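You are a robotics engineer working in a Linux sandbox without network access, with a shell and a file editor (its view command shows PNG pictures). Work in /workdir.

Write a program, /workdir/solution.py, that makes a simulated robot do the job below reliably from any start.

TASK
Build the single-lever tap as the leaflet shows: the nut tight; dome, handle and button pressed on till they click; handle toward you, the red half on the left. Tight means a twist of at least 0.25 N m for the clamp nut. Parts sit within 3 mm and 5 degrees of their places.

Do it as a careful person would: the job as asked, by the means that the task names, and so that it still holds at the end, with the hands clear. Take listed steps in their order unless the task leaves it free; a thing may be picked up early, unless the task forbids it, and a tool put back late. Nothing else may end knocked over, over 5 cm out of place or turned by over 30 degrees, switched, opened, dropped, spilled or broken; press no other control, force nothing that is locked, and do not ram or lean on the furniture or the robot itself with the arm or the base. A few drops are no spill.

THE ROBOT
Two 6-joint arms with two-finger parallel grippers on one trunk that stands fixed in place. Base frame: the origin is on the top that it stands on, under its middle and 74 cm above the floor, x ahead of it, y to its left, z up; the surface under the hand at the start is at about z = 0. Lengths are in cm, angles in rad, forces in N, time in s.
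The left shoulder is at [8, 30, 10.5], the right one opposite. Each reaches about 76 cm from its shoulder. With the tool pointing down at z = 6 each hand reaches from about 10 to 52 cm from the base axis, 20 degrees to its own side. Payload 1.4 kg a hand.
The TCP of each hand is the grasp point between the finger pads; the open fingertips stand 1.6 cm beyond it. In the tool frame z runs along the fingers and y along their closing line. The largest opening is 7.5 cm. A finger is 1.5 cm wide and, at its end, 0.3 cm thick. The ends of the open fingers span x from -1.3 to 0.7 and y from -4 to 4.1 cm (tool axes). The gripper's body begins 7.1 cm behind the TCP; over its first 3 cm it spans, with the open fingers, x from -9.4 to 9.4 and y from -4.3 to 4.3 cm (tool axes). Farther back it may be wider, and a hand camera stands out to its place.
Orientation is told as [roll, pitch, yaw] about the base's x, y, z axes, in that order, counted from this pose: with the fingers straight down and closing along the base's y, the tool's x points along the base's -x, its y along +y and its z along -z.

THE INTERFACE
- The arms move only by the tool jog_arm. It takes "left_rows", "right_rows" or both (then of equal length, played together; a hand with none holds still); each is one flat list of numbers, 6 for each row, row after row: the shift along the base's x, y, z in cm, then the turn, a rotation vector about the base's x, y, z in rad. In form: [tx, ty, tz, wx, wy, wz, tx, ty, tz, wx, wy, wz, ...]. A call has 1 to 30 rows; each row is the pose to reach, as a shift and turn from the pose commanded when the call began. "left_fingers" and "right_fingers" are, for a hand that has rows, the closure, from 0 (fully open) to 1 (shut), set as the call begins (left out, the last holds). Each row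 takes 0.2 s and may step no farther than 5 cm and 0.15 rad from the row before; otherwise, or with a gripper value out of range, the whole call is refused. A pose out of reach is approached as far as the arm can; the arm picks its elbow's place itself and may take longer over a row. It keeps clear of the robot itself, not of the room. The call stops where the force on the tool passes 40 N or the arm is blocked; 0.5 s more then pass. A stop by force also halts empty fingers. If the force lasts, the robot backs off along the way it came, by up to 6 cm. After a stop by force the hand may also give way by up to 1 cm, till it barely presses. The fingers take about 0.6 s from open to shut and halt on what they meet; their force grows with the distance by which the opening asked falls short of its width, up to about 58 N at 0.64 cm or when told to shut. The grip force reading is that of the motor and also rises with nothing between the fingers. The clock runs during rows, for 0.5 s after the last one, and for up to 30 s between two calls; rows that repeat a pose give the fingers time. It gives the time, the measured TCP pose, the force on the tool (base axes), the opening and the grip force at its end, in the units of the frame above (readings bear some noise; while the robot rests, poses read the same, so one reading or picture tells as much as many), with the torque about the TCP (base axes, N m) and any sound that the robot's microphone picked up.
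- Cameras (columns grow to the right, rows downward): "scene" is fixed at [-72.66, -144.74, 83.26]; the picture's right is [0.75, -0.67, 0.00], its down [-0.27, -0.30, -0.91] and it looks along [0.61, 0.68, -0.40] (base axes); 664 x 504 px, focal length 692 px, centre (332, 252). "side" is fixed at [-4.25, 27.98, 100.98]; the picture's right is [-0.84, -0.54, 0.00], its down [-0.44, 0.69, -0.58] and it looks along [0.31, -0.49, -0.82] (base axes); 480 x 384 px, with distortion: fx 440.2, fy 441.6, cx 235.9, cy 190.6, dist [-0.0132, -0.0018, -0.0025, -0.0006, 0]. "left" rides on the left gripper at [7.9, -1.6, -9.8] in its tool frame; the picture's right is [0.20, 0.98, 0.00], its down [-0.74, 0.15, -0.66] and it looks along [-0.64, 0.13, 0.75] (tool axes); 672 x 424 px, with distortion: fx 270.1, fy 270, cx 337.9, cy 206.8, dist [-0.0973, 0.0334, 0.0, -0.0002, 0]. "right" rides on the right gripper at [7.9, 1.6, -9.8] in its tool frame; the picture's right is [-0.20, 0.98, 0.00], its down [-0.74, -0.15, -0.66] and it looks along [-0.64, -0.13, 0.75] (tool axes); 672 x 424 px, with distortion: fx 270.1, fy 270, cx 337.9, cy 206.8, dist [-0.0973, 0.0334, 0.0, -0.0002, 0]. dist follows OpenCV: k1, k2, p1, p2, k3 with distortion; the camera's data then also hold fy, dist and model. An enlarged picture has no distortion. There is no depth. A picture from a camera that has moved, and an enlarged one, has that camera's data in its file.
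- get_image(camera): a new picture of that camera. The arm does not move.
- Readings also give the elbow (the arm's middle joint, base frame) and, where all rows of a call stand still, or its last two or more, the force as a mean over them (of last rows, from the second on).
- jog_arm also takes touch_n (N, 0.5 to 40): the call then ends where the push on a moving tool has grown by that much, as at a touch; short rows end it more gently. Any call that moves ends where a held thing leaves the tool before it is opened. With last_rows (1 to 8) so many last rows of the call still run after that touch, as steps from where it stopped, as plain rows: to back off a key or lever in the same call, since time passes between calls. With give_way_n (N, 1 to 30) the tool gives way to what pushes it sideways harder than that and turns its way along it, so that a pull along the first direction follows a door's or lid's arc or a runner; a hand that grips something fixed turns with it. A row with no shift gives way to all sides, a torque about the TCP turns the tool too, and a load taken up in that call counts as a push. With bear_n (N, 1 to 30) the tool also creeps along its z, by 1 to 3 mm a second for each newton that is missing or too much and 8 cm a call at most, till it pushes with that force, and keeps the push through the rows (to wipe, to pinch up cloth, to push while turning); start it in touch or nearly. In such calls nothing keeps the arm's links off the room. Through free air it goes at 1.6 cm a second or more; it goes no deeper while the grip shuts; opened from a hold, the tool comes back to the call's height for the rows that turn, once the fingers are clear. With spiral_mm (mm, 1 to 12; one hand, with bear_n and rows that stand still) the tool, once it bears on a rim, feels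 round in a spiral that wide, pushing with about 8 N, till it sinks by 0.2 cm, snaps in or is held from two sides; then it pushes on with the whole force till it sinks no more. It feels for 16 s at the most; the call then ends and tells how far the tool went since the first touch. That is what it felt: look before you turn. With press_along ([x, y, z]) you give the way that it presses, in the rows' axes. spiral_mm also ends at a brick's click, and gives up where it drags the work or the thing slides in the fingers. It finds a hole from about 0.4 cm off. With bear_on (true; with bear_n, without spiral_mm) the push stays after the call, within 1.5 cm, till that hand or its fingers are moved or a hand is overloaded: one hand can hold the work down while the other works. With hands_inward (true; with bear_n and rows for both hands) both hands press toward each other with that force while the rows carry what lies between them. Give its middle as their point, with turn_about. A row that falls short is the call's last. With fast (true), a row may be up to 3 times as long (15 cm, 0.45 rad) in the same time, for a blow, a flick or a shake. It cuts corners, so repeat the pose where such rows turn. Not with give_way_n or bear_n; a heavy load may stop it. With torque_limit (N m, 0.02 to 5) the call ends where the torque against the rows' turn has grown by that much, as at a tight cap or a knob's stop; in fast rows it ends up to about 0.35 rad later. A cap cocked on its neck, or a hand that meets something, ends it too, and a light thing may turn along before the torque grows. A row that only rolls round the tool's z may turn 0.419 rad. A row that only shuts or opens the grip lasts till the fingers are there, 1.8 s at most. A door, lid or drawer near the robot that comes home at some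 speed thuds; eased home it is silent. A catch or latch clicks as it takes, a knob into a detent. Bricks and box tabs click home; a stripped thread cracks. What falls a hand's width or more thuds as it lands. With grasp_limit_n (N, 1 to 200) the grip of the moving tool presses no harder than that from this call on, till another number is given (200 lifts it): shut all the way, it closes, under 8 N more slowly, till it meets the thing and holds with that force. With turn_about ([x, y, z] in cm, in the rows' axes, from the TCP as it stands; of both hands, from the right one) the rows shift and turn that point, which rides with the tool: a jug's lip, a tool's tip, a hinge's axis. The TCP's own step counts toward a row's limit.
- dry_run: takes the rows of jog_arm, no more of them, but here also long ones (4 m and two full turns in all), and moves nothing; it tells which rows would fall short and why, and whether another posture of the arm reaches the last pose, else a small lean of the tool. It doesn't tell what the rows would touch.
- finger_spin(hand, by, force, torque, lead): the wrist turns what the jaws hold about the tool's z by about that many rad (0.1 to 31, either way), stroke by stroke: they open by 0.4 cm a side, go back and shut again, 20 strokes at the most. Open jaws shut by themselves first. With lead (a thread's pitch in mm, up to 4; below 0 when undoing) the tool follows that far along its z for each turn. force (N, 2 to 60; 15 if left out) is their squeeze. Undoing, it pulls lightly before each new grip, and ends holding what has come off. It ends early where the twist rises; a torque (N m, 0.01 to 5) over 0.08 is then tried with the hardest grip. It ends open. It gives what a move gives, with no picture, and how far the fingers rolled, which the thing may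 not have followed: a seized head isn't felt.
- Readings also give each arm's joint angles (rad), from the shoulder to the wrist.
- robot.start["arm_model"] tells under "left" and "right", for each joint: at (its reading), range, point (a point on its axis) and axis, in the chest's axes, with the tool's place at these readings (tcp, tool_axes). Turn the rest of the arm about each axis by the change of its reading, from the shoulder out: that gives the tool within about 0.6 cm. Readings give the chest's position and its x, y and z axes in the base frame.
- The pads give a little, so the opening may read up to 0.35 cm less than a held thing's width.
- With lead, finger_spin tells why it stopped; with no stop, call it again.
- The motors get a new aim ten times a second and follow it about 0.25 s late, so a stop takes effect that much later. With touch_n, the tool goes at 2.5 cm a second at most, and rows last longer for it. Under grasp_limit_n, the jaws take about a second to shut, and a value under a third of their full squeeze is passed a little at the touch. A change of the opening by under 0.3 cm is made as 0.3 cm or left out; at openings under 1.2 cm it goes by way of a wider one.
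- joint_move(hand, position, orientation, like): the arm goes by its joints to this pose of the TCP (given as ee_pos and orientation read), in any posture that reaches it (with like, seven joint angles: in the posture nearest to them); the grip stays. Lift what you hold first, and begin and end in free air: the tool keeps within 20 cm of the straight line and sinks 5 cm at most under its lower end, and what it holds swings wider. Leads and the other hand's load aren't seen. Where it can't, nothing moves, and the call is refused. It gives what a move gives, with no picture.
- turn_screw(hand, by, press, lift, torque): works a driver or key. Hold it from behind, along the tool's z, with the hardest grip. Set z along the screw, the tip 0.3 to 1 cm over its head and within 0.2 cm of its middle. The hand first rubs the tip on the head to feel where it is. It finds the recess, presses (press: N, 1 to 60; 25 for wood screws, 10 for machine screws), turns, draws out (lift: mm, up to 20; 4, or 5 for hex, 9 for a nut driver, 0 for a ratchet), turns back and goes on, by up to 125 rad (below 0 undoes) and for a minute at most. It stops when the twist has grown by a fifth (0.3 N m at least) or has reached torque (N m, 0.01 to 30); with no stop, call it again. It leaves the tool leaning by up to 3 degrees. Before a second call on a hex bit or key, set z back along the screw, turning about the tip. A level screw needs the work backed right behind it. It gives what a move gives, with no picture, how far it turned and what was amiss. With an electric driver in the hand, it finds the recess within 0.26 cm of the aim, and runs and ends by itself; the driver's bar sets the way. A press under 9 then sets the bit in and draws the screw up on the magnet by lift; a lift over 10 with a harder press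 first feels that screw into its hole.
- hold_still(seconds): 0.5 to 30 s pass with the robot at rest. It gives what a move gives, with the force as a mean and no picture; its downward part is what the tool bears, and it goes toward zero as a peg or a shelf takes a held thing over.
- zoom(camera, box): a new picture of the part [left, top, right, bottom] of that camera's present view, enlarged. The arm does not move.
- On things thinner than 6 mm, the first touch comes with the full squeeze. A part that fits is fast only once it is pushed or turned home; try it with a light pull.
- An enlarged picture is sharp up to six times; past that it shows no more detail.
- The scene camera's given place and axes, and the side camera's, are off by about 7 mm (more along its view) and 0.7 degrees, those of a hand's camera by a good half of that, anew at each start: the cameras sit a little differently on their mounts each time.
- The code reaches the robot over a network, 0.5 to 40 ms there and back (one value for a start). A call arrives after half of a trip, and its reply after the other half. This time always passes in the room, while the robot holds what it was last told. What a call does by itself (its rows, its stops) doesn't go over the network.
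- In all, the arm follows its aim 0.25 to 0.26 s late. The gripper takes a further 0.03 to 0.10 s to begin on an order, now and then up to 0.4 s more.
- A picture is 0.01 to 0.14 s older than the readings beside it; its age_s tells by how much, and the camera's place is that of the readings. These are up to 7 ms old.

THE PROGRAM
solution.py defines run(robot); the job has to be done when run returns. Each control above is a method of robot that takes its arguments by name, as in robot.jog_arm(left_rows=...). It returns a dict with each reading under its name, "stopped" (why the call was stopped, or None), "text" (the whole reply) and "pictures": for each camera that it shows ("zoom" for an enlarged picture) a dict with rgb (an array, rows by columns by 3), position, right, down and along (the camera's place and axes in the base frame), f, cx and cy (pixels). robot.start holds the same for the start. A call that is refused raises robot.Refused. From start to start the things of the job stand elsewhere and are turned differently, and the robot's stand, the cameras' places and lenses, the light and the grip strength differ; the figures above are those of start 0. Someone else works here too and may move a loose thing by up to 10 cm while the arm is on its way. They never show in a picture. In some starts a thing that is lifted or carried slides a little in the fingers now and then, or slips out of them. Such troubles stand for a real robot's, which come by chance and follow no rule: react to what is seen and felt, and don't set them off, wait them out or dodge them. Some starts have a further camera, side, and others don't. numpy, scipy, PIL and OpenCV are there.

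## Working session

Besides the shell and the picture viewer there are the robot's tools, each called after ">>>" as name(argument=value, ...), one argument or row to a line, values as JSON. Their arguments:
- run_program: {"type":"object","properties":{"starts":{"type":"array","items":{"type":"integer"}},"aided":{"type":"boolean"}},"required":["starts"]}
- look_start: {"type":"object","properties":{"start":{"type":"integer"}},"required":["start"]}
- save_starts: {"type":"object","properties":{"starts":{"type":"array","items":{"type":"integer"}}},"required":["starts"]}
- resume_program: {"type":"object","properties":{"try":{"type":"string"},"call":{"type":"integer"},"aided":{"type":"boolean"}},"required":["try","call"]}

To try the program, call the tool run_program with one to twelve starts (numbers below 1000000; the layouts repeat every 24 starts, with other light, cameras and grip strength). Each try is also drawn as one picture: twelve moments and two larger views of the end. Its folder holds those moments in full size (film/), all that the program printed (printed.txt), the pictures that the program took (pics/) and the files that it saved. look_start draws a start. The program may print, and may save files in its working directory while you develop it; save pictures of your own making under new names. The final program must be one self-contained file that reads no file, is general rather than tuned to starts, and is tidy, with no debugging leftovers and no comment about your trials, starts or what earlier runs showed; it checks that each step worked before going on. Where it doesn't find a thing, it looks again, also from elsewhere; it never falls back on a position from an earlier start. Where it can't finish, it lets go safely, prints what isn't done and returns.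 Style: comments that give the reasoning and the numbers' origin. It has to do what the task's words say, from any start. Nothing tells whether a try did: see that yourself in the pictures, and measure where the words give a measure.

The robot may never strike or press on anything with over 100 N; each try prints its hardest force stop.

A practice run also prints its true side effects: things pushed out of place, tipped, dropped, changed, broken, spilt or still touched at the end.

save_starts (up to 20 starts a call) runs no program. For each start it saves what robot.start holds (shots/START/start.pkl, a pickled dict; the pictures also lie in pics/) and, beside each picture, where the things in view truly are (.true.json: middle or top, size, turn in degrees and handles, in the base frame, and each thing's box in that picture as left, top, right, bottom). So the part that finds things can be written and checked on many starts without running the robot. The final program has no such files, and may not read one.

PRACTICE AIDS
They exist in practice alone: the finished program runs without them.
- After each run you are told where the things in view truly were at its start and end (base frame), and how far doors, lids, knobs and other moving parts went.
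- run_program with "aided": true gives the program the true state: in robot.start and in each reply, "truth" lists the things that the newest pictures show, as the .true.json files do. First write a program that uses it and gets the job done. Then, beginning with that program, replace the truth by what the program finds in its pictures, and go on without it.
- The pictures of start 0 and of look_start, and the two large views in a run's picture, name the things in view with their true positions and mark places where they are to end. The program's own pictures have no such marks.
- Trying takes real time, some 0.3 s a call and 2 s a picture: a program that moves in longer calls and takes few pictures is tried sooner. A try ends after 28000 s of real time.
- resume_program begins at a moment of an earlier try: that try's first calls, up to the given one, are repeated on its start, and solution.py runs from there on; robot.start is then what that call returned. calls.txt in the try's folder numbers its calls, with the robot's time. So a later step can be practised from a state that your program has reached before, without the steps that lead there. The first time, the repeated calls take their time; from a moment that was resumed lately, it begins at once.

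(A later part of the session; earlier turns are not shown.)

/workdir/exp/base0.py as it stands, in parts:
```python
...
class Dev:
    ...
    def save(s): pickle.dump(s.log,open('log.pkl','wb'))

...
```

>>> run_program(
  starts=[7020,7021,7022,7023,7024,7025,7026,7027,7028,7029,7030,7031],
)

```text
start 7020: the program ran to its end; ended at 937 s after 509 calls; force stops 0; side effects: none; picture: runs/053_start7020/film.png
truly, at the start (base frame, cm): base ring middle [38.6, 9.8, 0.6], turned 22.0 degrees; glide ring middle [56.9, 45.9, 1.8], turned -54.0 degrees; tap spout middle [33.5, 27.9, 2.2], turned 151.0 degrees; glide ring middle [49.6, 40.5, 1.8], turned -54.0 degrees; tap cartridge middle [46.7, 11.5, 3.0], turned -134.0 degrees; clamp nut middle [22.8, -1.8, 1.3], turned -147.0 degrees; dome cover middle [9.9, -7.2, 1.8], turned -45.0 degrees; tap handle middle [16.4, 15.4, 1.7], turned -69.0 degrees; red and blue button middle [11.6, 3.0, 0.5], turned 157.0 degrees; ribbed board middle [53.2, 43.2, 0.8], turned -144.0 degrees; peg board middle [62.6, 35.7, 2.9], turned -135.0 degrees; single-lever tap leaflet middle [64.1, 5.6, 13.3], turned -135.0 degrees
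truly, at the end (base frame, cm): base ring middle [36.4, 19.4, 2.3], turned 38.0 degrees; glide ring middle [36.4, 19.4, 8.4], turned -52.0 degrees; tap spout middle [31.0, 24.9, 7.7], turned -135.0 degrees; glide ring middle [36.4, 19.4, 3.1], turned -38.0 degrees; tap cartridge middle [36.3, 19.6, 11.0], turned -136.0 degrees; clamp nut middle [36.4, 19.4, 10.5], turned 173.0 degrees; dome cover middle [36.4, 19.4, 10.4], turned -83.0 degrees; tap handle middle [34.2, 21.7, 14.4], turned -135.0 degrees; red and blue button middle [36.4, 19.5, 15.2], turned -135.0 degrees; ribbed board middle [53.2, 43.2, 0.8], turned -144.0 degrees
nut: the nut isn't where it was
The tap is built.

start 7021: the program ran to its end; ended at 882 s after 478 calls; force stops 0; side effects: none; picture: runs/053_start7021/film.png
truly, at the start (base frame, cm): base ring middle [25.7, 3.9, 0.6], turned -47.0 degrees; glide ring middle [30.3, 33.1, 1.8], turned 17.0 degrees; tap spout middle [48.9, 32.2, 3.2], turned -137.0 degrees; glide ring middle [33.0, 24.5, 1.8], turned 17.0 degrees; tap cartridge middle [22.8, -5.7, 3.0], turned -179.0 degrees; clamp nut middle [32.5, -22.0, 1.3], turned -135.0 degrees; dome cover middle [23.9, -13.0, 1.8], turned 47.0 degrees; tap handle middle [43.1, -20.5, 1.7], turned -4.0 degrees; red and blue button middle [34.5, -33.3, 0.5], turned -24.0 degrees; peg board middle [44.4, 28.0, 2.9], turned -87.0 degrees; ribbed board middle [31.6, 28.8, 0.8], turned -73.0 degrees; single-lever tap leaflet middle [61.1, -15.9, 13.3], turned -98.0 degrees
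truly, at the end (base frame, cm): base ring middle [37.0, -5.5, 2.3], turned -61.0 degrees; glide ring middle [37.0, -5.5, 8.4], turned -30.0 degrees; tap spout middle [29.4, -5.5, 7.7], turned -90.0 degrees; glide ring middle [37.0, -5.5, 3.1], turned -23.0 degrees; tap cartridge middle [36.9, -5.5, 11.0], turned -90.0 degrees; clamp nut middle [37.0, -5.5, 10.5], turned -126.0 degrees; dome cover middle [37.0, -5.5, 10.4], turned 0.0 degrees; tap handle middle [33.9, -5.5, 14.4], turned -90.0 degrees; red and blue button middle [37.0, -5.5, 15.2], turned -90.0 degrees; ribbed board middle [31.6, 28.8, 0.8], turned -73.0 degrees; peg board middle [44.4, 28.0, 2.9], turned -87.0 degrees
The tap is built.

start 7022: the program ran to its end; ended at 1254 s after 615 calls; force stops 0; side effects: none; picture: runs/053_start7022/film.png
truly, at the start (base frame, cm): base ring middle [20.5, -16.8, 0.6], turned 155.0 degrees; glide ring middle [14.6, 18.8, 1.8], turned -31.0 degrees; tap spout middle [40.6, 25.7, 2.6], turned -132.0 degrees; glide ring middle [10.0, 11.0, 1.8], turned -31.0 degrees; tap cartridge middle [24.1, -37.1, 3.0], turned 39.0 degrees; clamp nut middle [45.6, -14.6, 1.3], turned 21.0 degrees; dome cover middle [37.9, -28.2, 1.8], turned 165.0 degrees; tap handle middle [54.0, -38.6, 1.7], turned 100.0 degrees; red and blue button middle [43.6, -45.4, 0.5], turned 15.0 degrees; peg board middle [39.5, 22.3, 2.9], turned -60.0 degrees; single-lever tap leaflet middle [61.4, -8.5, 13.3], turned -91.0 degrees; ribbed board middle [12.3, 14.9, 0.8], turned -121.0 degrees
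truly, at the end (base frame, cm): base ring middle [32.0, -10.5, 2.3], turned 158.0 degrees; glide ring middle [32.0, -10.5, 8.4], turned -135.0 degrees; tap spout middle [24.4, -10.5, 7.7], turned -90.0 degrees; glide ring middle [32.1, -10.5, 3.1], turned -120.0 degrees; tap cartridge middle [31.8, -10.5, 11.0], turned -91.0 degrees; clamp nut middle [32.0, -10.5, 10.5], turned 11.0 degrees; dome cover middle [32.0, -10.5, 10.4], turned -166.0 degrees; tap handle middle [28.8, -10.6, 14.4], turned -90.0 degrees; red and blue button middle [32.0, -10.6, 15.2], turned -90.0 degrees; ribbed board middle [12.3, 14.9, 0.8], turned -121.0 degrees; peg board middle [39.5, 22.4, 2.9], turned -59.0 degrees
base ring: stopped in row 6 (left hand): the held thing left the tool; the commanded pose is now the measured one
spout: stopped in row 11 (right hand): the held thing left the tool; the commanded pose is now the measured one
handle: stopped in row 12 (right hand): the held thing left the tool; the commanded pose is now the measured one
The tap is built.

start 7023: the program ran to its end; ended at 1376 s after 689 calls; force stops 0; side effects: none; picture: runs/053_start7023/film.png
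truly, at the start (base frame, cm): base ring middle [29.9, -1.9, 0.6], turned 94.0 degrees; glide ring middle [15.5, 13.4, 1.8], turned 12.0 degrees; tap spout middle [46.7, 30.6, 2.5], turned 93.0 degrees; glide ring middle [17.3, 4.6, 1.8], turned 12.0 degrees; tap cartridge middle [26.0, -22.3, 3.0], turned -49.0 degrees; clamp nut middle [51.4, -16.3, 1.3], turned 8.0 degrees; dome cover middle [34.6, -27.2, 1.8], turned -119.0 degrees; tap handle middle [16.1, -38.5, 1.7], turned -23.0 degrees; red and blue button middle [19.0, -55.3, 0.5], turned -176.0 degrees; peg board middle [41.3, 19.8, 2.9], turned -98.0 degrees; single-lever tap leaflet middle [66.2, -18.7, 13.3], turned -91.0 degrees; ribbed board middle [16.4, 9.0, 0.8], turned -78.0 degrees
truly, at the end (base frame, cm): base ring middle [37.0, -15.5, 2.3], turned 75.0 degrees; glide ring middle [37.0, -15.5, 3.1], turned 1.0 degrees; tap spout middle [29.4, -15.7, 7.7], turned -89.0 degrees; glide ring middle [37.0, -15.5, 8.3], turned -7.0 degrees; tap cartridge middle [36.8, -15.5, 11.0], turned -90.0 degrees; clamp nut middle [37.0, -15.5, 10.5], turned -13.0 degrees; dome cover middle [37.0, -15.5, 10.4], turned -141.0 degrees; tap handle middle [33.8, -15.5, 14.4], turned -90.0 degrees; red and blue button middle [36.9, -15.5, 15.2], turned -91.0 degrees; ribbed board middle [16.4, 9.0, 0.8], turned -78.0 degrees; peg board middle [41.3, 19.9, 2.9], turned -98.0 degrees
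handle: the handle isn't where it was
handle: stopped in row 8 (right hand): the held thing left the tool; the commanded pose is now the measured one
handle: stopped in row 10 (right hand): the held thing left the tool; the commanded pose is now the measured one
handle: stopped in row 6 (right hand): the held thing left the tool; the commanded pose is now the measured one
handle: the fingers didn't shut on the handle
handle: the handle isn't where it was
The tap is built.

start 7024: the program ran to its end; ended at 886 s after 474 calls; force stops 0; side effects: none; picture: runs/053_start7024/film.png
truly, at the start (base frame, cm): base ring middle [25.8, -9.5, 0.6], turned 8.0 degrees; glide ring middle [14.7, 18.2, 1.8], turned 33.0 degrees; tap spout middle [42.4, 39.0, 2.8], turned -88.0 degrees; glide ring middle [19.5, 10.6, 1.8], turned 33.0 degrees; tap cartridge middle [55.3, -33.8, 3.0], turned 113.0 degrees; clamp nut middle [28.2, -18.2, 1.3], turned 127.0 degrees; dome cover middle [24.5, -33.0, 1.8], turned -174.0 degrees; tap handle middle [42.0, -24.3, 1.7], turned 95.0 degrees; red and blue button middle [24.0, -40.0, 0.5], turned 69.0 degrees; peg board middle [40.6, 30.4, 2.9], turned -88.0 degrees; ribbed board middle [17.1, 14.4, 0.8], turned -57.0 degrees; single-lever tap leaflet middle [59.1, 4.5, 13.3], turned -97.0 degrees
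truly, at the end (base frame, cm): base ring middle [37.0, -5.5, 2.3], turned 8.0 degrees; glide ring middle [37.0, -5.4, 8.4], turned -75.0 degrees; tap spout middle [29.4, -5.6, 7.7], turned -90.0 degrees; glide ring middle [37.1, -5.5, 3.1], turned 22.0 degrees; tap cartridge middle [36.9, -5.5, 11.0], turned -91.0 degrees; clamp nut middle [37.0, -5.5, 10.5], turned 123.0 degrees; dome cover middle [37.0, -5.5, 10.4], turned -82.0 degrees; tap handle middle [33.9, -5.5, 14.4], turned -90.0 degrees; red and blue button middle [37.0, -5.5, 15.2], turned -90.0 degrees; ribbed board middle [17.1, 14.4, 0.8], turned -57.0 degrees; peg board middle [40.6, 30.4, 2.9], turned -88.0 degrees
The tap is built.

start 7025: the program ran to its end; ended at 826 s after 462 calls; force stops 0; side effects: none; picture: runs/053_start7025/film.png
truly, at the start (base frame, cm): base ring middle [51.2, 24.4, 0.6], turned -110.0 degrees; glide ring middle [49.2, 45.7, 1.8], turned -43.0 degrees; tap spout middle [29.3, 28.2, 2.6], turned -70.0 degrees; glide ring middle [43.1, 39.1, 1.8], turned -43.0 degrees; tap cartridge middle [28.4, 8.8, 3.0], turned -135.0 degrees; clamp nut middle [-4.9, 16.0, 1.3], turned 157.0 degrees; dome cover middle [8.4, -10.8, 1.8], turned 177.0 degrees; tap handle middle [38.8, 11.1, 1.7], turned -156.0 degrees; red and blue button middle [13.2, -4.9, 0.5], turned -178.0 degrees; ribbed board middle [46.2, 42.4, 0.8], turned -133.0 degrees; peg board middle [62.6, 35.7, 2.9], turned -135.0 degrees; single-lever tap leaflet middle [50.9, -3.1, 13.3], turned -130.0 degrees
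truly, at the end (base frame, cm): base ring middle [36.4, 19.4, 2.3], turned -135.0 degrees; glide ring middle [36.5, 19.4, 8.4], turned -53.0 degrees; tap spout middle [31.0, 24.8, 7.7], turned -135.0 degrees; glide ring middle [36.4, 19.4, 3.1], turned -60.0 degrees; tap cartridge middle [36.2, 19.6, 11.0], turned -135.0 degrees; clamp nut middle [36.4, 19.4, 10.5], turned -163.0 degrees; dome cover middle [36.4, 19.4, 10.4], turned -91.0 degrees; tap handle middle [34.2, 21.7, 14.4], turned -136.0 degrees; red and blue button middle [36.3, 19.5, 15.2], turned -135.0 degrees; single-lever tap leaflet middle [50.9, -3.1, 13.3], turned -130.0 degrees; ribbed board middle [46.2, 42.4, 0.8], turned -133.0 degrees
The tap is built.

start 7026: the program ran to its end; ended at 1016 s after 572 calls; force stops 1, the hardest at 40 N; side effects: none; picture: runs/053_start7026/film.png
truly, at the start (base frame, cm): base ring middle [43.5, -16.3, 0.6], turned -155.0 degrees; glide ring middle [71.4, 8.9, 1.8], turned -81.0 degrees; tap spout middle [42.8, 5.3, 2.6], turned -66.0 degrees; glide ring middle [62.6, 7.5, 1.8], turned -81.0 degrees; tap cartridge middle [29.5, -5.0, 3.0], turned -20.0 degrees; clamp nut middle [33.9, -17.8, 1.3], turned 102.0 degrees; dome cover middle [23.7, 5.5, 1.8], turned -140.0 degrees; tap handle middle [22.9, -18.3, 1.7], turned 158.0 degrees; red and blue button middle [18.2, 16.0, 0.5], turned -83.0 degrees; single-lever tap leaflet middle [46.1, -36.1, 13.3], turned 180.0 degrees; ribbed board middle [67.0, 8.2, 0.8], turned -171.0 degrees; peg board middle [74.5, -14.0, 2.9], turned -180.0 degrees
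truly, at the end (base frame, cm): base ring middle [44.4, -7.0, 2.4], turned -172.0 degrees; glide ring middle [44.4, -7.0, 3.1], turned -112.0 degrees; tap spout middle [51.2, -13.7, 2.5], turned 130.0 degrees; glide ring middle [62.4, 6.7, 1.8], turned -77.0 degrees; tap cartridge middle [29.5, -5.0, 3.0], turned -20.0 degrees; clamp nut middle [33.9, -17.8, 1.3], turned 102.0 degrees; dome cover middle [23.7, 5.5, 1.8], turned -140.0 degrees; tap handle middle [22.9, -18.3, 1.7], turned 158.0 degrees; red and blue button middle [18.2, 16.0, 0.5], turned -83.0 degrees; single-lever tap leaflet middle [46.1, -36.1, 13.3], turned 180.0 degrees
glide ring: the spout isn't where it was
glide ring: the fingers met something on their way to the glide ring
glide ring: the glide ring doesn't show between the fingers
glide ring: stopped in row 7 (left hand): the force on the tool passed its limit at 40 N (the readings are from after the stop); the commanded pose is now the measured one
spout: the spout isn't where it was
spout: the spout isn't where it was
spout: the spout isn't where it was
spout: the spout isn't where it was
spout: the spout isn't where it was
spout: the spout isn't where it was
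spout: the spout isn't to be found
spout: the spout isn't where it was
spout: the spout isn't where it was
Not done: the spout isn't fitted; the glide ring isn't fitted; the cartridge isn't fitted; the nut isn't fitted; the dome isn't fitted; the handle isn't fitted; the button isn't fitted.

start 7027: the program ran to its end; ended at 892 s after 469 calls; force stops 0; side effects: none; picture: runs/053_start7027/film.png
truly, at the start (base frame, cm): base ring middle [26.4, 27.2, 0.6], turned 165.0 degrees; glide ring middle [28.7, 49.3, 1.8], turned -35.0 degrees; tap spout middle [17.9, 12.3, 2.6], turned -52.0 degrees; glide ring middle [23.5, 41.9, 1.8], turned -35.0 degrees; tap cartridge middle [20.5, -2.5, 3.0], turned 179.0 degrees; clamp nut middle [44.8, -5.6, 1.3], turned -108.0 degrees; dome cover middle [56.0, -16.6, 1.8], turned -126.0 degrees; tap handle middle [44.9, 16.4, 1.7], turned 177.0 degrees; red and blue button middle [29.9, -5.5, 0.5], turned 91.0 degrees; peg board middle [44.0, 44.5, 2.9], turned -90.0 degrees; ribbed board middle [26.1, 45.6, 0.8], turned -125.0 degrees; single-lever tap leaflet middle [64.0, 14.2, 13.3], turned -91.0 degrees
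truly, at the end (base frame, cm): base ring middle [37.0, 14.5, 2.3], turned 165.0 degrees; glide ring middle [37.0, 14.5, 8.3], turned -38.0 degrees; tap spout middle [29.4, 14.5, 7.7], turned -90.0 degrees; glide ring middle [37.1, 14.5, 3.1], turned -52.0 degrees; tap cartridge middle [36.8, 14.5, 11.0], turned -89.0 degrees; clamp nut middle [37.0, 14.5, 10.5], turned -123.0 degrees; dome cover middle [37.0, 14.5, 10.4], turned -6.0 degrees; tap handle middle [33.8, 14.5, 14.4], turned -90.0 degrees; red and blue button middle [36.9, 14.5, 15.2], turned -90.0 degrees; ribbed board middle [26.1, 45.6, 0.8], turned -125.0 degrees; peg board middle [44.0, 44.5, 2.9], turned -90.0 degrees
The tap is built.

start 7028: the program ran to its end; ended at 828 s after 456 calls; force stops 0; side effects: none; picture: runs/053_start7028/film.png
truly, at the start (base frame, cm): base ring middle [24.3, 27.9, 0.6], turned 141.0 degrees; glide ring middle [45.3, 50.4, 1.8], turned -41.0 degrees; tap spout middle [60.3, 34.5, 5.8], turned 163.0 degrees; glide ring middle [39.5, 43.5, 1.8], turned -41.0 degrees; tap cartridge middle [19.5, -0.1, 3.0], turned 35.0 degrees; clamp nut middle [19.7, 20.1, 1.3], turned 139.0 degrees; dome cover middle [4.4, 10.3, 1.8], turned 47.0 degrees; tap handle middle [30.7, 2.0, 1.7], turned 0.0 degrees; red and blue button middle [25.2, 8.7, 0.5], turned 155.0 degrees; ribbed board middle [42.4, 46.9, 0.8], turned -131.0 degrees; peg board middle [60.0, 33.4, 2.9], turned -107.0 degrees; single-lever tap leaflet middle [55.3, -0.2, 13.3], turned -135.0 degrees
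truly, at the end (base frame, cm): base ring middle [36.4, 19.4, 2.3], turned 172.0 degrees; glide ring middle [36.5, 19.5, 8.3], turned -68.0 degrees; tap spout middle [31.0, 24.8, 7.7], turned -135.0 degrees; glide ring middle [36.4, 19.4, 3.1], turned -38.0 degrees; tap cartridge middle [36.2, 19.6, 11.0], turned -135.0 degrees; clamp nut middle [36.4, 19.4, 10.5], turned 92.0 degrees; dome cover middle [36.4, 19.4, 10.4], turned -101.0 degrees; tap handle middle [34.2, 21.7, 14.4], turned -135.0 degrees; red and blue button middle [36.4, 19.4, 15.2], turned -135.0 degrees; ribbed board middle [42.4, 46.9, 0.8], turned -131.0 degrees; single-lever tap leaflet middle [55.3, -0.2, 13.3], turned -135.0 degrees
The tap is built.

start 7029: the program ran to its end; ended at 1110 s after 570 calls; force stops 0; side effects: none; picture: runs/053_start7029/film.png
truly, at the start (base frame, cm): base ring middle [25.0, 11.7, 0.6], turned 87.0 degrees; glide ring middle [21.7, 36.4, 1.8], turned -9.0 degrees; tap spout middle [46.6, 7.9, 2.6], turned -18.0 degrees; glide ring middle [20.2, 27.5, 1.8], turned -9.0 degrees; tap cartridge middle [28.0, 19.2, 3.0], turned -83.0 degrees; clamp nut middle [54.8, -26.0, 1.3], turned 172.0 degrees; dome cover middle [41.3, -20.5, 1.8], turned 167.0 degrees; tap handle middle [52.3, 27.2, 1.7], turned -179.0 degrees; red and blue button middle [22.4, 18.6, 0.5], turned -16.0 degrees; peg board middle [44.0, 44.5, 2.9], turned -90.0 degrees; ribbed board middle [21.0, 32.0, 0.8], turned -99.0 degrees; single-lever tap leaflet middle [65.9, 14.5, 13.3], turned -90.0 degrees
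truly, at the end (base frame, cm): base ring middle [37.0, 14.5, 2.3], turned 105.0 degrees; glide ring middle [37.0, 14.6, 3.1], turned -27.0 degrees; tap spout middle [29.4, 14.4, 7.7], turned -89.0 degrees; glide ring middle [37.0, 14.5, 8.4], turned -44.0 degrees; tap cartridge middle [36.9, 14.5, 11.0], turned -90.0 degrees; clamp nut middle [37.0, 14.5, 10.5], turned -123.0 degrees; dome cover middle [37.0, 14.5, 10.4], turned 172.0 degrees; tap handle middle [33.9, 14.5, 14.4], turned -90.0 degrees; red and blue button middle [37.1, 14.5, 15.2], turned -90.0 degrees; ribbed board middle [20.8, 32.1, 0.8], turned -98.0 degrees; peg board middle [44.0, 44.5, 2.9], turned -90.0 degrees
The tap is built.

start 7030: the program ran to its end; ended at 1046 s after 539 calls; force stops 0; side effects: none; picture: runs/053_start7030/film.png
truly, at the start (base frame, cm): base ring middle [45.0, 33.3, 0.6], turned 26.0 degrees; glide ring middle [39.0, 45.8, 1.8], turned -62.0 degrees; tap spout middle [65.1, 39.2, 3.2], turned -145.0 degrees; glide ring middle [31.0, 41.6, 1.8], turned -62.0 degrees; tap cartridge middle [7.2, -11.0, 3.0], turned 104.0 degrees; clamp nut middle [19.3, 23.2, 1.3], turned 143.0 degrees; dome cover middle [17.4, 10.0, 1.8], turned 166.0 degrees; tap handle middle [29.1, 10.8, 1.7], turned -138.0 degrees; red and blue button middle [12.1, -8.6, 0.5], turned -133.0 degrees; ribbed board middle [35.0, 43.7, 0.8], turned -152.0 degrees; peg board middle [62.9, 45.3, 2.9], turned -153.0 degrees; single-lever tap leaflet middle [50.5, 1.5, 13.3], turned -130.0 degrees
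truly, at the end (base frame, cm): base ring middle [32.9, 22.9, 2.3], turned 10.0 degrees; glide ring middle [32.9, 22.9, 8.4], turned -53.0 degrees; tap spout middle [27.4, 28.3, 7.7], turned -134.0 degrees; glide ring middle [32.9, 22.9, 3.1], turned -37.0 degrees; tap cartridge middle [32.7, 23.1, 11.0], turned -135.0 degrees; clamp nut middle [32.9, 23.0, 10.5], turned 58.0 degrees; dome cover middle [32.9, 23.0, 10.4], turned -153.0 degrees; tap handle middle [30.6, 25.2, 14.4], turned -136.0 degrees; red and blue button middle [32.8, 23.0, 15.2], turned -135.0 degrees; ribbed board middle [35.0, 43.7, 0.8], turned -152.0 degrees; single-lever tap leaflet middle [50.5, 1.5, 13.3], turned -130.0 degrees
cartridge: the cartridge isn't where it was
The tap is built.

start 7031: the program ran to its end; ended at 863 s after 487 calls; force stops 0; side effects: none; picture: runs/053_start7031/film.png
truly, at the start (base frame, cm): base ring middle [27.2, -9.1, 0.6], turned 55.0 degrees; glide ring middle [18.7, 26.1, 1.8], turned 37.0 degrees; tap spout middle [43.3, 27.3, 3.3], turned 6.0 degrees; glide ring middle [24.2, 19.0, 1.8], turned 37.0 degrees; tap cartridge middle [38.8, -27.1, 3.0], turned -70.0 degrees; clamp nut middle [46.2, -21.9, 1.3], turned 71.0 degrees; dome cover middle [29.7, -22.5, 1.8], turned 137.0 degrees; tap handle middle [51.5, -36.9, 1.7], turned -3.0 degrees; red and blue button middle [51.8, -15.3, 0.5], turned 8.0 degrees; peg board middle [46.1, 20.9, 2.9], turned -92.0 degrees; ribbed board middle [21.4, 22.6, 0.8], turned -53.0 degrees; single-lever tap leaflet middle [65.6, -4.0, 13.3], turned -87.0 degrees
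truly, at the end (base frame, cm): base ring middle [37.0, -5.5, 2.3], turned 52.0 degrees; glide ring middle [37.0, -5.5, 8.3], turned -3.0 degrees; tap spout middle [29.4, -5.6, 7.7], turned -90.0 degrees; glide ring middle [37.0, -5.5, 3.1], turned -2.0 degrees; tap cartridge middle [36.8, -5.5, 11.0], turned -90.0 degrees; clamp nut middle [37.0, -5.5, 10.5], turned 46.0 degrees; dome cover middle [37.0, -5.5, 10.4], turned 157.0 degrees; tap handle middle [33.9, -5.5, 14.4], turned -90.0 degrees; red and blue button middle [37.0, -5.5, 15.2], turned -90.0 degrees; ribbed board middle [21.4, 22.6, 0.8], turned -52.0 degrees
The tap is built.
```

View /workdir/runs/053_start7026/film.png

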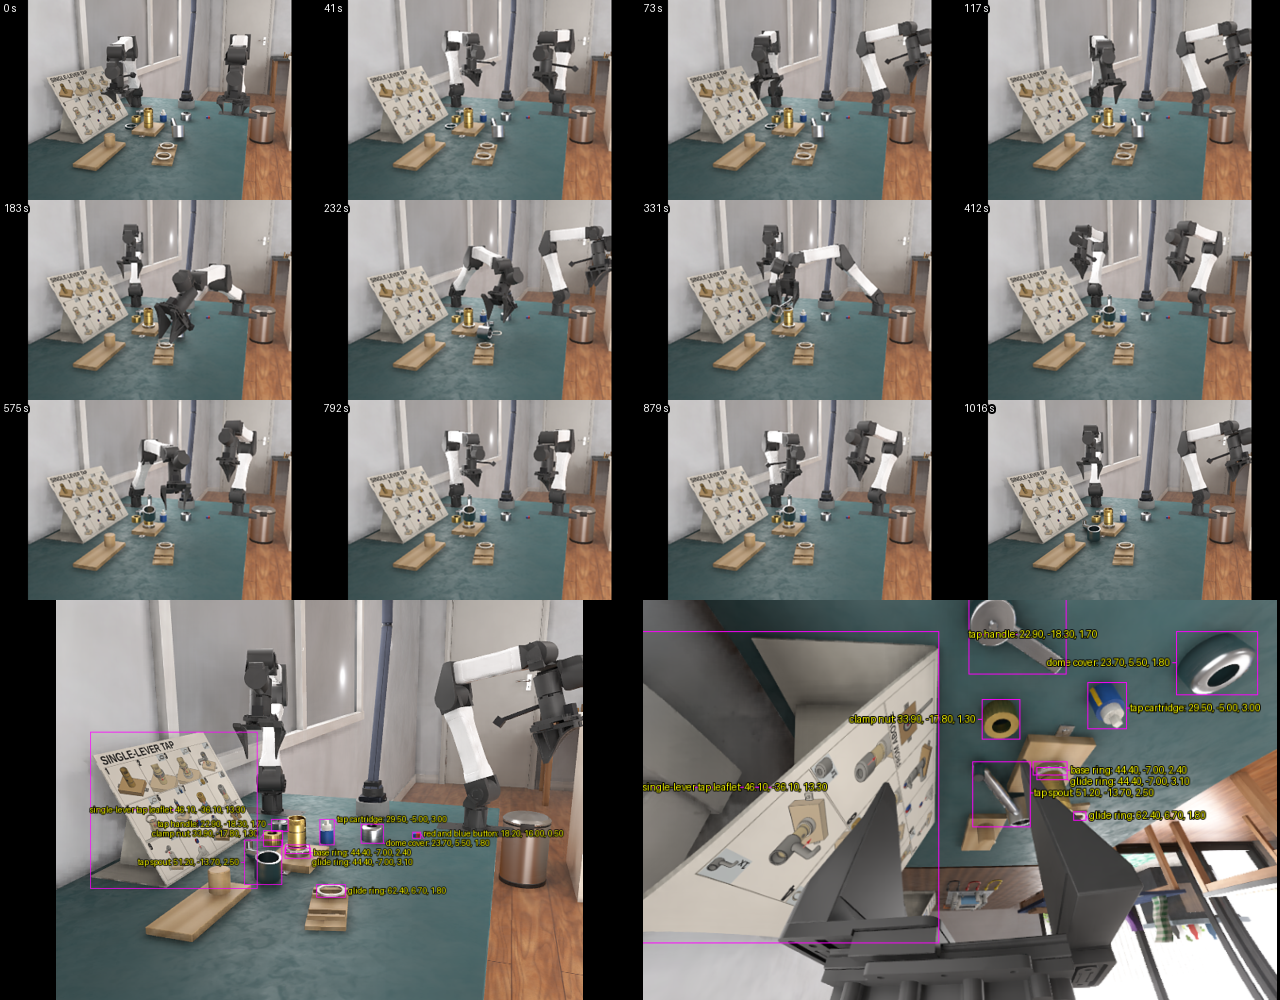

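```bash
cd /workdir; ls runs/053_start7026/pics | grep png | sed 's/.png//' | tr '\n' ' ' | cut -c1-3000; echo; awk '{printf "%s:%s:%s ", $1,$2,substr($4,1,1)}' runs/053_start7026/calls.txt | cut -c1-4200
```

```text
000_left 000_right 000_scene 000_side 004_left 005_zoom 006_zoom 007_zoom 008_zoom 009_zoom 010_zoom 011_zoom 012_zoom 013_zoom 014_right 015_zoom 016_zoom 017_zoom 018_zoom 020_zoom 021_zoom 022_zoom 023_zoom 024_zoom 025_zoom 026_zoom 027_zoom 030_right 031_zoom 032_zoom 034_left 037_right 039_left 042_right 044_left 047_left 048_zoom 049_zoom 051_left 054_left 056_left 060_left 062_left 066_right 067_zoom 071_zoom 078_zoom 080_zoom 081_zoom 084_zoom 086_zoom 099_zoom 103_left 104_zoom 105_zoom 107_zoom 108_zoom 109_left 110_zoom 111_zoom 112_zoom 115_left 116_zoom 117_zoom 121_zoom 131_zoom 133_zoom 145_right 146_zoom 147_zoom 151_zoom 160_left 161_zoom 165_zoom 175_zoom 177_zoom 178_zoom 181_zoom 183_zoom 185_zoom 187_zoom 189_zoom 192_zoom 195_zoom 197_zoom 199_zoom 201_zoom 204_zoom 206_zoom 212_zoom 214_zoom 217_zoom 219_zoom 221_zoom 229_zoom 231_left 233_left 234_zoom 235_zoom 237_right 238_zoom 239_zoom 241_left 242_zoom 243_zoom 246_left 247_zoom 248_zoom 251_left 252_zoom 253_zoom 254_zoom 255_left 256_zoom 257_zoom 259_left 262_left 263_zoom 264_zoom 266_right 267_zoom 268_zoom 270_left 271_zoom 272_zoom 274_left 275_zoom 276_zoom 278_right 279_zoom 280_zoom 282_left 283_zoom 284_zoom 287_left 289_left 290_zoom 291_zoom 293_right 294_zoom 295_zoom 297_left 299_left 302_left 303_zoom 305_right 306_zoom 307_zoom 309_right 311_left 312_zoom 313_zoom 316_left 318_right 320_left 322_left 324_left 326_left 329_right 330_zoom 331_zoom 335_right 336_zoom 337_zoom 338_zoom 339_right 340_zoom 341_zoom 343_left 345_left 348_left 350_left 351_zoom 352_zoom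 354_right 355_zoom 356_zoom 358_right 359_zoom 360_zoom 363_right 364_zoom 365_right 367_right 370_right 372_right 374_right 376_right 378_left 379_zoom 380_zoom 382_left 385_left 386_zoom 387_zoom 389_right 390_zoom 391_zoom 393_right 394_zoom 395_zoom 397_left 398_zoom 399_zoom 401_left 402_zoom 403_zoom 405_left 406_zoom 407_zoom 409_right 410_zoom 412_zoom 416_left 417_zoom 418_zoom 421_right 422_zoom 423_zoom 424_zoom 425_zoom 426_zoom 427_right 428_zoom 429_zoom 432_right 433_zoom 434_zoom 435_zoom 436_right 437_zoom 438_zoom 440_left 441_zoom 443_left 444_zoom 445_zoom 446_zoom 447_zoom 449_right 450_zoom 451_zoom 453_left 456_left 457_zoom 458_zoom 459_zoom 460_left 461_zoom 462_zoom 465_left 467_left 468_zoom 469_zoom 471_left 473_right 474_zoom 475_zoom 477_left 478_zoom 479_zoom 481_left 482_zoom 483_zoom 485_right 486_zoom 487_zoom 489_left 491_left 492_zoom 493_zoom 495_right 496_zoom 497_zoom 500_left 502_left 504_left 506_right 507_zoom 508_zoom 510_left 512_right 513_zoom 514_zoom 516_right 518_right 520_left 521_zoom 522_zoom 524_left 525_zoom 528_left 529_zoom 530_zoom 532_left 535_left 537_left 539_left 541_left 542_zoom 543_zoom 545_left 547_left 548_zoom 549_zoom 552_left 553_zoom 554_zoom 556_right 560_right 561_zoom 562_right 564_right 566_right 567_zoom 568_zoom 570_right 572_right 573_zoom 574_zoom 576_right 579_left 580_zoom 582_right 584_left 585_zoom 586_zoom 588_le

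1:3.1:j 2:6.1:j 3:6.1:g 4:6.5:z 5:6.8:z 6:6.9:z 7:7.8:z 8:8.0:z 9:8.4:z 10:8.9:z 11:9.3:z 12:9.6:z 13:9.9:g 14:10.2:z 15:10.5:z 16:11.1:z 17:11.2:z 18:11.5:z 19:11.7:z 20:12.6:z 21:13.1:z 22:13.3:z 23:13.7:z 24:13.9:z 25:14.1:z 26:16.7:j 27:16.7:g 28:17.8:z 29:18.1:z 30:20.7:j 31:20.7:g 32:24.5:j 33:24.5:g 34:28.1:j 35:28.2:g 36:33.0:j 37:33.1:g 38:36.0:j 39:36.1:g 40:40.8:j 41:40.9:g 42:41.8:z 43:42.4:z 44:45.3:j 45:45.3:g 46:49.5:j 47:49.5:g 48:52.9:j 49:53.0:g 50:60.2:j 51:62.3:j 52:62.3:g 53:65.0:j 54:65.0:g 55:67.5:j 56:72.3:j 57:72.4:g 58:73.4:z 59:75.7:j 60:78.2:j 61:78.2:z 62:81.4:j 63:84.7:j 64:86.2:j 65:90.0:j 66:90.0:z 67:92.9:j 68:92.9:z 69:93.0:z 70:96.3:j 71:96.3:z 72:99.3:j 73:99.4:z 74:102.7:j 75:104.7:j 76:106.6:j 77:108.6:j 78:110.5:j 79:112.4:j 80:114.0:j 81:116.5:j 82:119.0:j 83:119.0:z 84:128.5:j 85:133.8:j 86:133.8:g 87:135.1:z 88:135.4:z 89:135.8:z 90:136.0:z 91:136.3:g 92:136.9:z 93:137.9:z 94:138.2:z 95:147.0:j 96:147.0:g 97:148.5:z 98:148.9:z 99:162.5:j 100:165.0:j 101:165.0:z 102:168.2:j 103:170.7:j 104:173.2:j 105:176.6:j 106:178.1:j 107:179.6:j 108:183.4:j 109:183.4:z 110:192.5:j 111:192.6:z 112:195.8:j 113:198.6:j 114:201.3:j 115:204.4:j 116:206.0:j 117:208.1:j 118:219.8:j 119:223.4:j 120:223.4:g 121:224.8:z 122:224.9:z 123:232.5:j 124:235.0:j 125:235.1:z 126:238.4:j 127:240.9:j 128:244.3:j 129:246.0:j 130:260.8:j 131:265.5:j 132:265.5:g 133:267.1:z 134:280.9:j 135:283.5:j 136:283.5:z 137:286.6:j 138:289.1:j 139:292.5:j 140:295.2:j 141:297.8:j 142:299.3:j 143:300.8:j 144:304.6:j 145:304.6:z 146:309.8:j 147:309.8:z 148:310.2:z 149:313.5:j 150:313.5:z 151:316.9:j 152:316.9:z 153:320.4:j 154:320.4:z 155:323.8:j 156:323.9:z 157:327.4:j 158:327.4:z 159:330.9:j 160:330.9:z 161:334.5:j 162:336.4:j 163:336.4:z 164:339.7:j 165:339.7:z 166:342.5:j 167:342.6:z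 168:345.4:j 169:345.4:z 170:348.6:j 171:348.6:z 172:351.6:j 173:351.7:z 174:355.1:j 175:357.0:j 176:359.0:j 177:360.9:j 178:362.8:j 179:362.9:z 180:366.2:j 181:366.2:z 182:369.6:j 183:369.6:z 184:376.9:j 185:376.9:z 186:382.0:j 187:382.0:z 188:383.4:j 189:384.7:j 190:385.6:j 191:388.1:j 192:390.1:j 193:393.0:j 194:393.0:z 195:397.5:j 196:397.6:g 197:400.6:j 198:400.6:g 199:401.8:z 200:402.1:z 201:404.3:j 202:404.4:g 203:405.9:z 204:406.1:z 205:408.3:j 206:408.3:g 207:409.8:z 208:410.0:z 209:412.2:j 210:412.2:g 211:413.9:z 212:414.3:z 213:421.5:j 214:425.2:j 215:425.2:g 216:426.5:z 217:426.8:z 218:427.1:z 219:427.4:g 220:428.7:z 221:428.9:z 222:433.2:j 223:433.2:g 224:436.2:j 225:436.2:g 226:437.5:z 227:437.8:z 228:440.1:j 229:440.1:g 230:441.7:z 231:441.9:z 232:444.1:j 233:444.1:g 234:445.6:z 235:445.8:z 236:448.0:j 237:448.0:g 238:449.6:z 239:449.9:z 240:451.9:j 241:451.9:g 242:453.6:z 243:453.9:z 244:456.2:j 245:456.2:g 246:457.8:z 247:458.1:z 248:462.4:j 249:462.4:g 250:466.1:j 251:466.2:g 252:467.8:z 253:468.1:z 254:472.4:j 255:472.5:g 256:474.1:z 257:474.4:z 258:481.1:j 259:481.1:g 260:484.3:j 261:484.3:g 262:489.7:j 263:489.8:g 264:491.1:z 265:495.4:j 266:495.4:g 267:497.1:z 268:497.5:z 269:501.6:j 270:501.7:g 271:508.3:j 272:508.3:g 273:509.4:z 274:509.7:z 275:516.3:j 276:516.4:g 277:519.9:j 278:519.9:g 279:523.3:j 280:523.3:g 281:527.1:j 282:527.1:g 283:534.7:j 284:534.7:g 285:540.4:j 286:540.5:g 287:545.8:j 288:545.8:g 289:547.7:z 290:548.0:z 291:555.1:j 292:556.9:j 293:561.1:j 294:561.2:g 295:562.4:z 296:562.7:z 297:563.1:z 298:563.4:g 299:564.7:z 300:565.0:z 301:568.5:j 302:568.5:g 303:571.5:j 304:571.5:g 305:574.7:j 306:574.7:g 307:578.0:j 308:578.0:g 309:579.4:z 310:579.8:z 311:584.3:j 312:584.4:g 313:585.8:z 314:586.0:z 315:590.1:j 316:590.1:g 317:591.6:z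 318:591.9:z 319:596.5:j 320:598.6:j 321:598.6:g 322:599.7:z 323:600.0:g 324:603.3:j 325:603.3:g 326:606.9:j 327:607.0:g 328:612.0:j 329:612.1:g 330:617.6:j 331:617.6:g 332:621.4:j 333:621.4:g 334:629.6:j 335:629.6:g 336:631.2:z 337:631.6:z 338:635.9:j 339:635.9:g 340:639.1:j 341:639.1:g 342:640.5:z 343:640.8:z 344:645.0:j 345:645.0:g 346:646.6:z 347:646.9:z 348:649.2:j 349:649.2:g 350:650.9:z 351:651.2:z 352:653.4:j 353:653.4:g 354:654.7:z 355:655.0:z 356:659.3:j 357:659.3:g 358:660.7:z 359:661.0:z 360:666.5:j 361:666.5:g 362:667.5:z 363:667.8:z 364:671.4:j 365:671.4:g 366:672.9:z 36
```

```bash
cd /workdir; cmp solution.py /tmp/final_c19b.py && echo same; cat runs/053_start7026/printed.txt | head -60; ls runs/053_start7026/film; ls runs/053_start7026/pics | grep png | sed -n 95,175p | tr '\n' ' '
```

```text
same
glide ring: the spout isn't where it was
glide ring: the fingers met something on their way to the glide ring
glide ring: the glide ring doesn't show between the fingers
glide ring: stopped in row 7 (left hand): the force on the tool passed its limit at 40 N (the readings are from after the stop); the commanded pose is now the measured one
spout: the spout isn't where it was
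spout: the spout isn't where it was
spout: the spout isn't where it was
spout: the spout isn't where it was
spout: the spout isn't where it was
spout: the spout isn't where it was
spout: the spout isn't to be found
spout: the spout isn't where it was
spout: the spout isn't where it was
Not done: the spout isn't fitted; the glide ring isn't fitted; the cartridge isn't fitted; the nut isn't fitted; the dome isn't fitted; the handle isn't fitted; the button isn't fitted.
00_0s.png
01_41s.png
02_73s.png
03_117s.png
04_183s.png
05_232s.png
06_331s.png
07_412s.png
08_575s.png
09_792s.png
10_879s.png
11_1016s.png
229_zoom.png 231_left.png 233_left.png 234_zoom.png 235_zoom.png 237_right.png 238_zoom.png 239_zoom.png 241_left.png 242_zoom.png 243_zoom.png 246_left.png 247_zoom.png 248_zoom.png 251_left.png 252_zoom.png 253_zoom.png 254_zoom.png 255_left.png 256_zoom.png 257_zoom.png 259_left.png 262_left.png 263_zoom.png 264_zoom.png 266_right.png 267_zoom.png 268_zoom.png 270_left.png 271_zoom.png 272_zoom.png 274_left.png 275_zoom.png 276_zoom.png 278_right.png 279_zoom.png 280_zoom.png 282_left.png 283_zoom.png 284_zoom.png 287_left.png 289_left.png 290_zoom.png 291_zoom.png 293_right.png 294_zoom.png 295_zoom.png 297_left.png 299_left.png 302_left.png 303_zoom.png 305_right.png 306_zoom.png 307_zoom.png 309_right.png 311_left.png 312_zoom.png 313_zoom.png 316_left.png 318_right.png 320_left.png 322_left.png 324_left.png 326_left.png 329_right.png 330_zoom.png 331_zoom.png 335_right.png 336_zoom.png 337_zoom.png 338_zoom.png 339_right.png 340_zoom.png 341_zoom.png 343_left.png 345_left.png 348_left.png 350_left.png 351_zoom.png 352_zoom.png 354_right.png 
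```

```bash
cd /workdir; ls runs/053_start7026/pics | grep png | sed -n 1,95p | tr '\n' ' '; ls runs/053_start7026; python - <<'E'
from PIL import Image, ImageDraw
import glob,os
d='runs/053_start7026/pics/'
fs=sorted(f for f in os.listdir(d) if f.endswith('.png') and 'zoom' not in f and 60<=int(f[:3])<=235)
print(fs)
W=4
ims=[]
for f in fs:
    im=Image.open(d+f).convert('RGB').resize((504,318)); ImageDraw.Draw(im).text((4,4),f,fill=(255,0,0)); ims.append(im)
H=(len(ims)+W-1)//W
m=Image.new('RGB',(504*W,318*H))
for i,im in enumerate(ims): m.paste(im,((i%W)*504,(i//W)*318))
m.save('/tmp/m.png'); print(m.size)
E
```

```text
000_left.png 000_right.png 000_scene.png 000_side.png 004_left.png 005_zoom.png 006_zoom.png 007_zoom.png 008_zoom.png 009_zoom.png 010_zoom.png 011_zoom.png 012_zoom.png 013_zoom.png 014_right.png 015_zoom.png 016_zoom.png 017_zoom.png 018_zoom.png 020_zoom.png 021_zoom.png 022_zoom.png 023_zoom.png 024_zoom.png 025_zoom.png 026_zoom.png 027_zoom.png 030_right.png 031_zoom.png 032_zoom.png 034_left.png 037_right.png 039_left.png 042_right.png 044_left.png 047_left.png 048_zoom.png 049_zoom.png 051_left.png 054_left.png 056_left.png 060_left.png 062_left.png 066_right.png 067_zoom.png 071_zoom.png 078_zoom.png 080_zoom.png 081_zoom.png 084_zoom.png 086_zoom.png 099_zoom.png 103_left.png 104_zoom.png 105_zoom.png 107_zoom.png 108_zoom.png 109_left.png 110_zoom.png 111_zoom.png 112_zoom.png 115_left.png 116_zoom.png 117_zoom.png 121_zoom.png 131_zoom.png 133_zoom.png 145_right.png 146_zoom.png 147_zoom.png 151_zoom.png 160_left.png 161_zoom.png 165_zoom.png 175_zoom.png 177_zoom.png 178_zoom.png 181_zoom.png 183_zoom.png 185_zoom.png 187_zoom.png 189_zoom.png 192_zoom.png 195_zoom.png 197_zoom.png 199_zoom.png 201_zoom.png 204_zoom.png 206_zoom.png 212_zoom.png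 214_zoom.png 217_zoom.png 219_zoom.png 221_zoom.png 229_zoom.png calls.txt
film
film.png
pics
printed.txt
solution.py
['060_left.png', '062_left.png', '066_right.png', '103_left.png', '109_left.png', '115_left.png', '145_right.png', '160_left.png', '231_left.png', '233_left.png']
(2016, 954)
```

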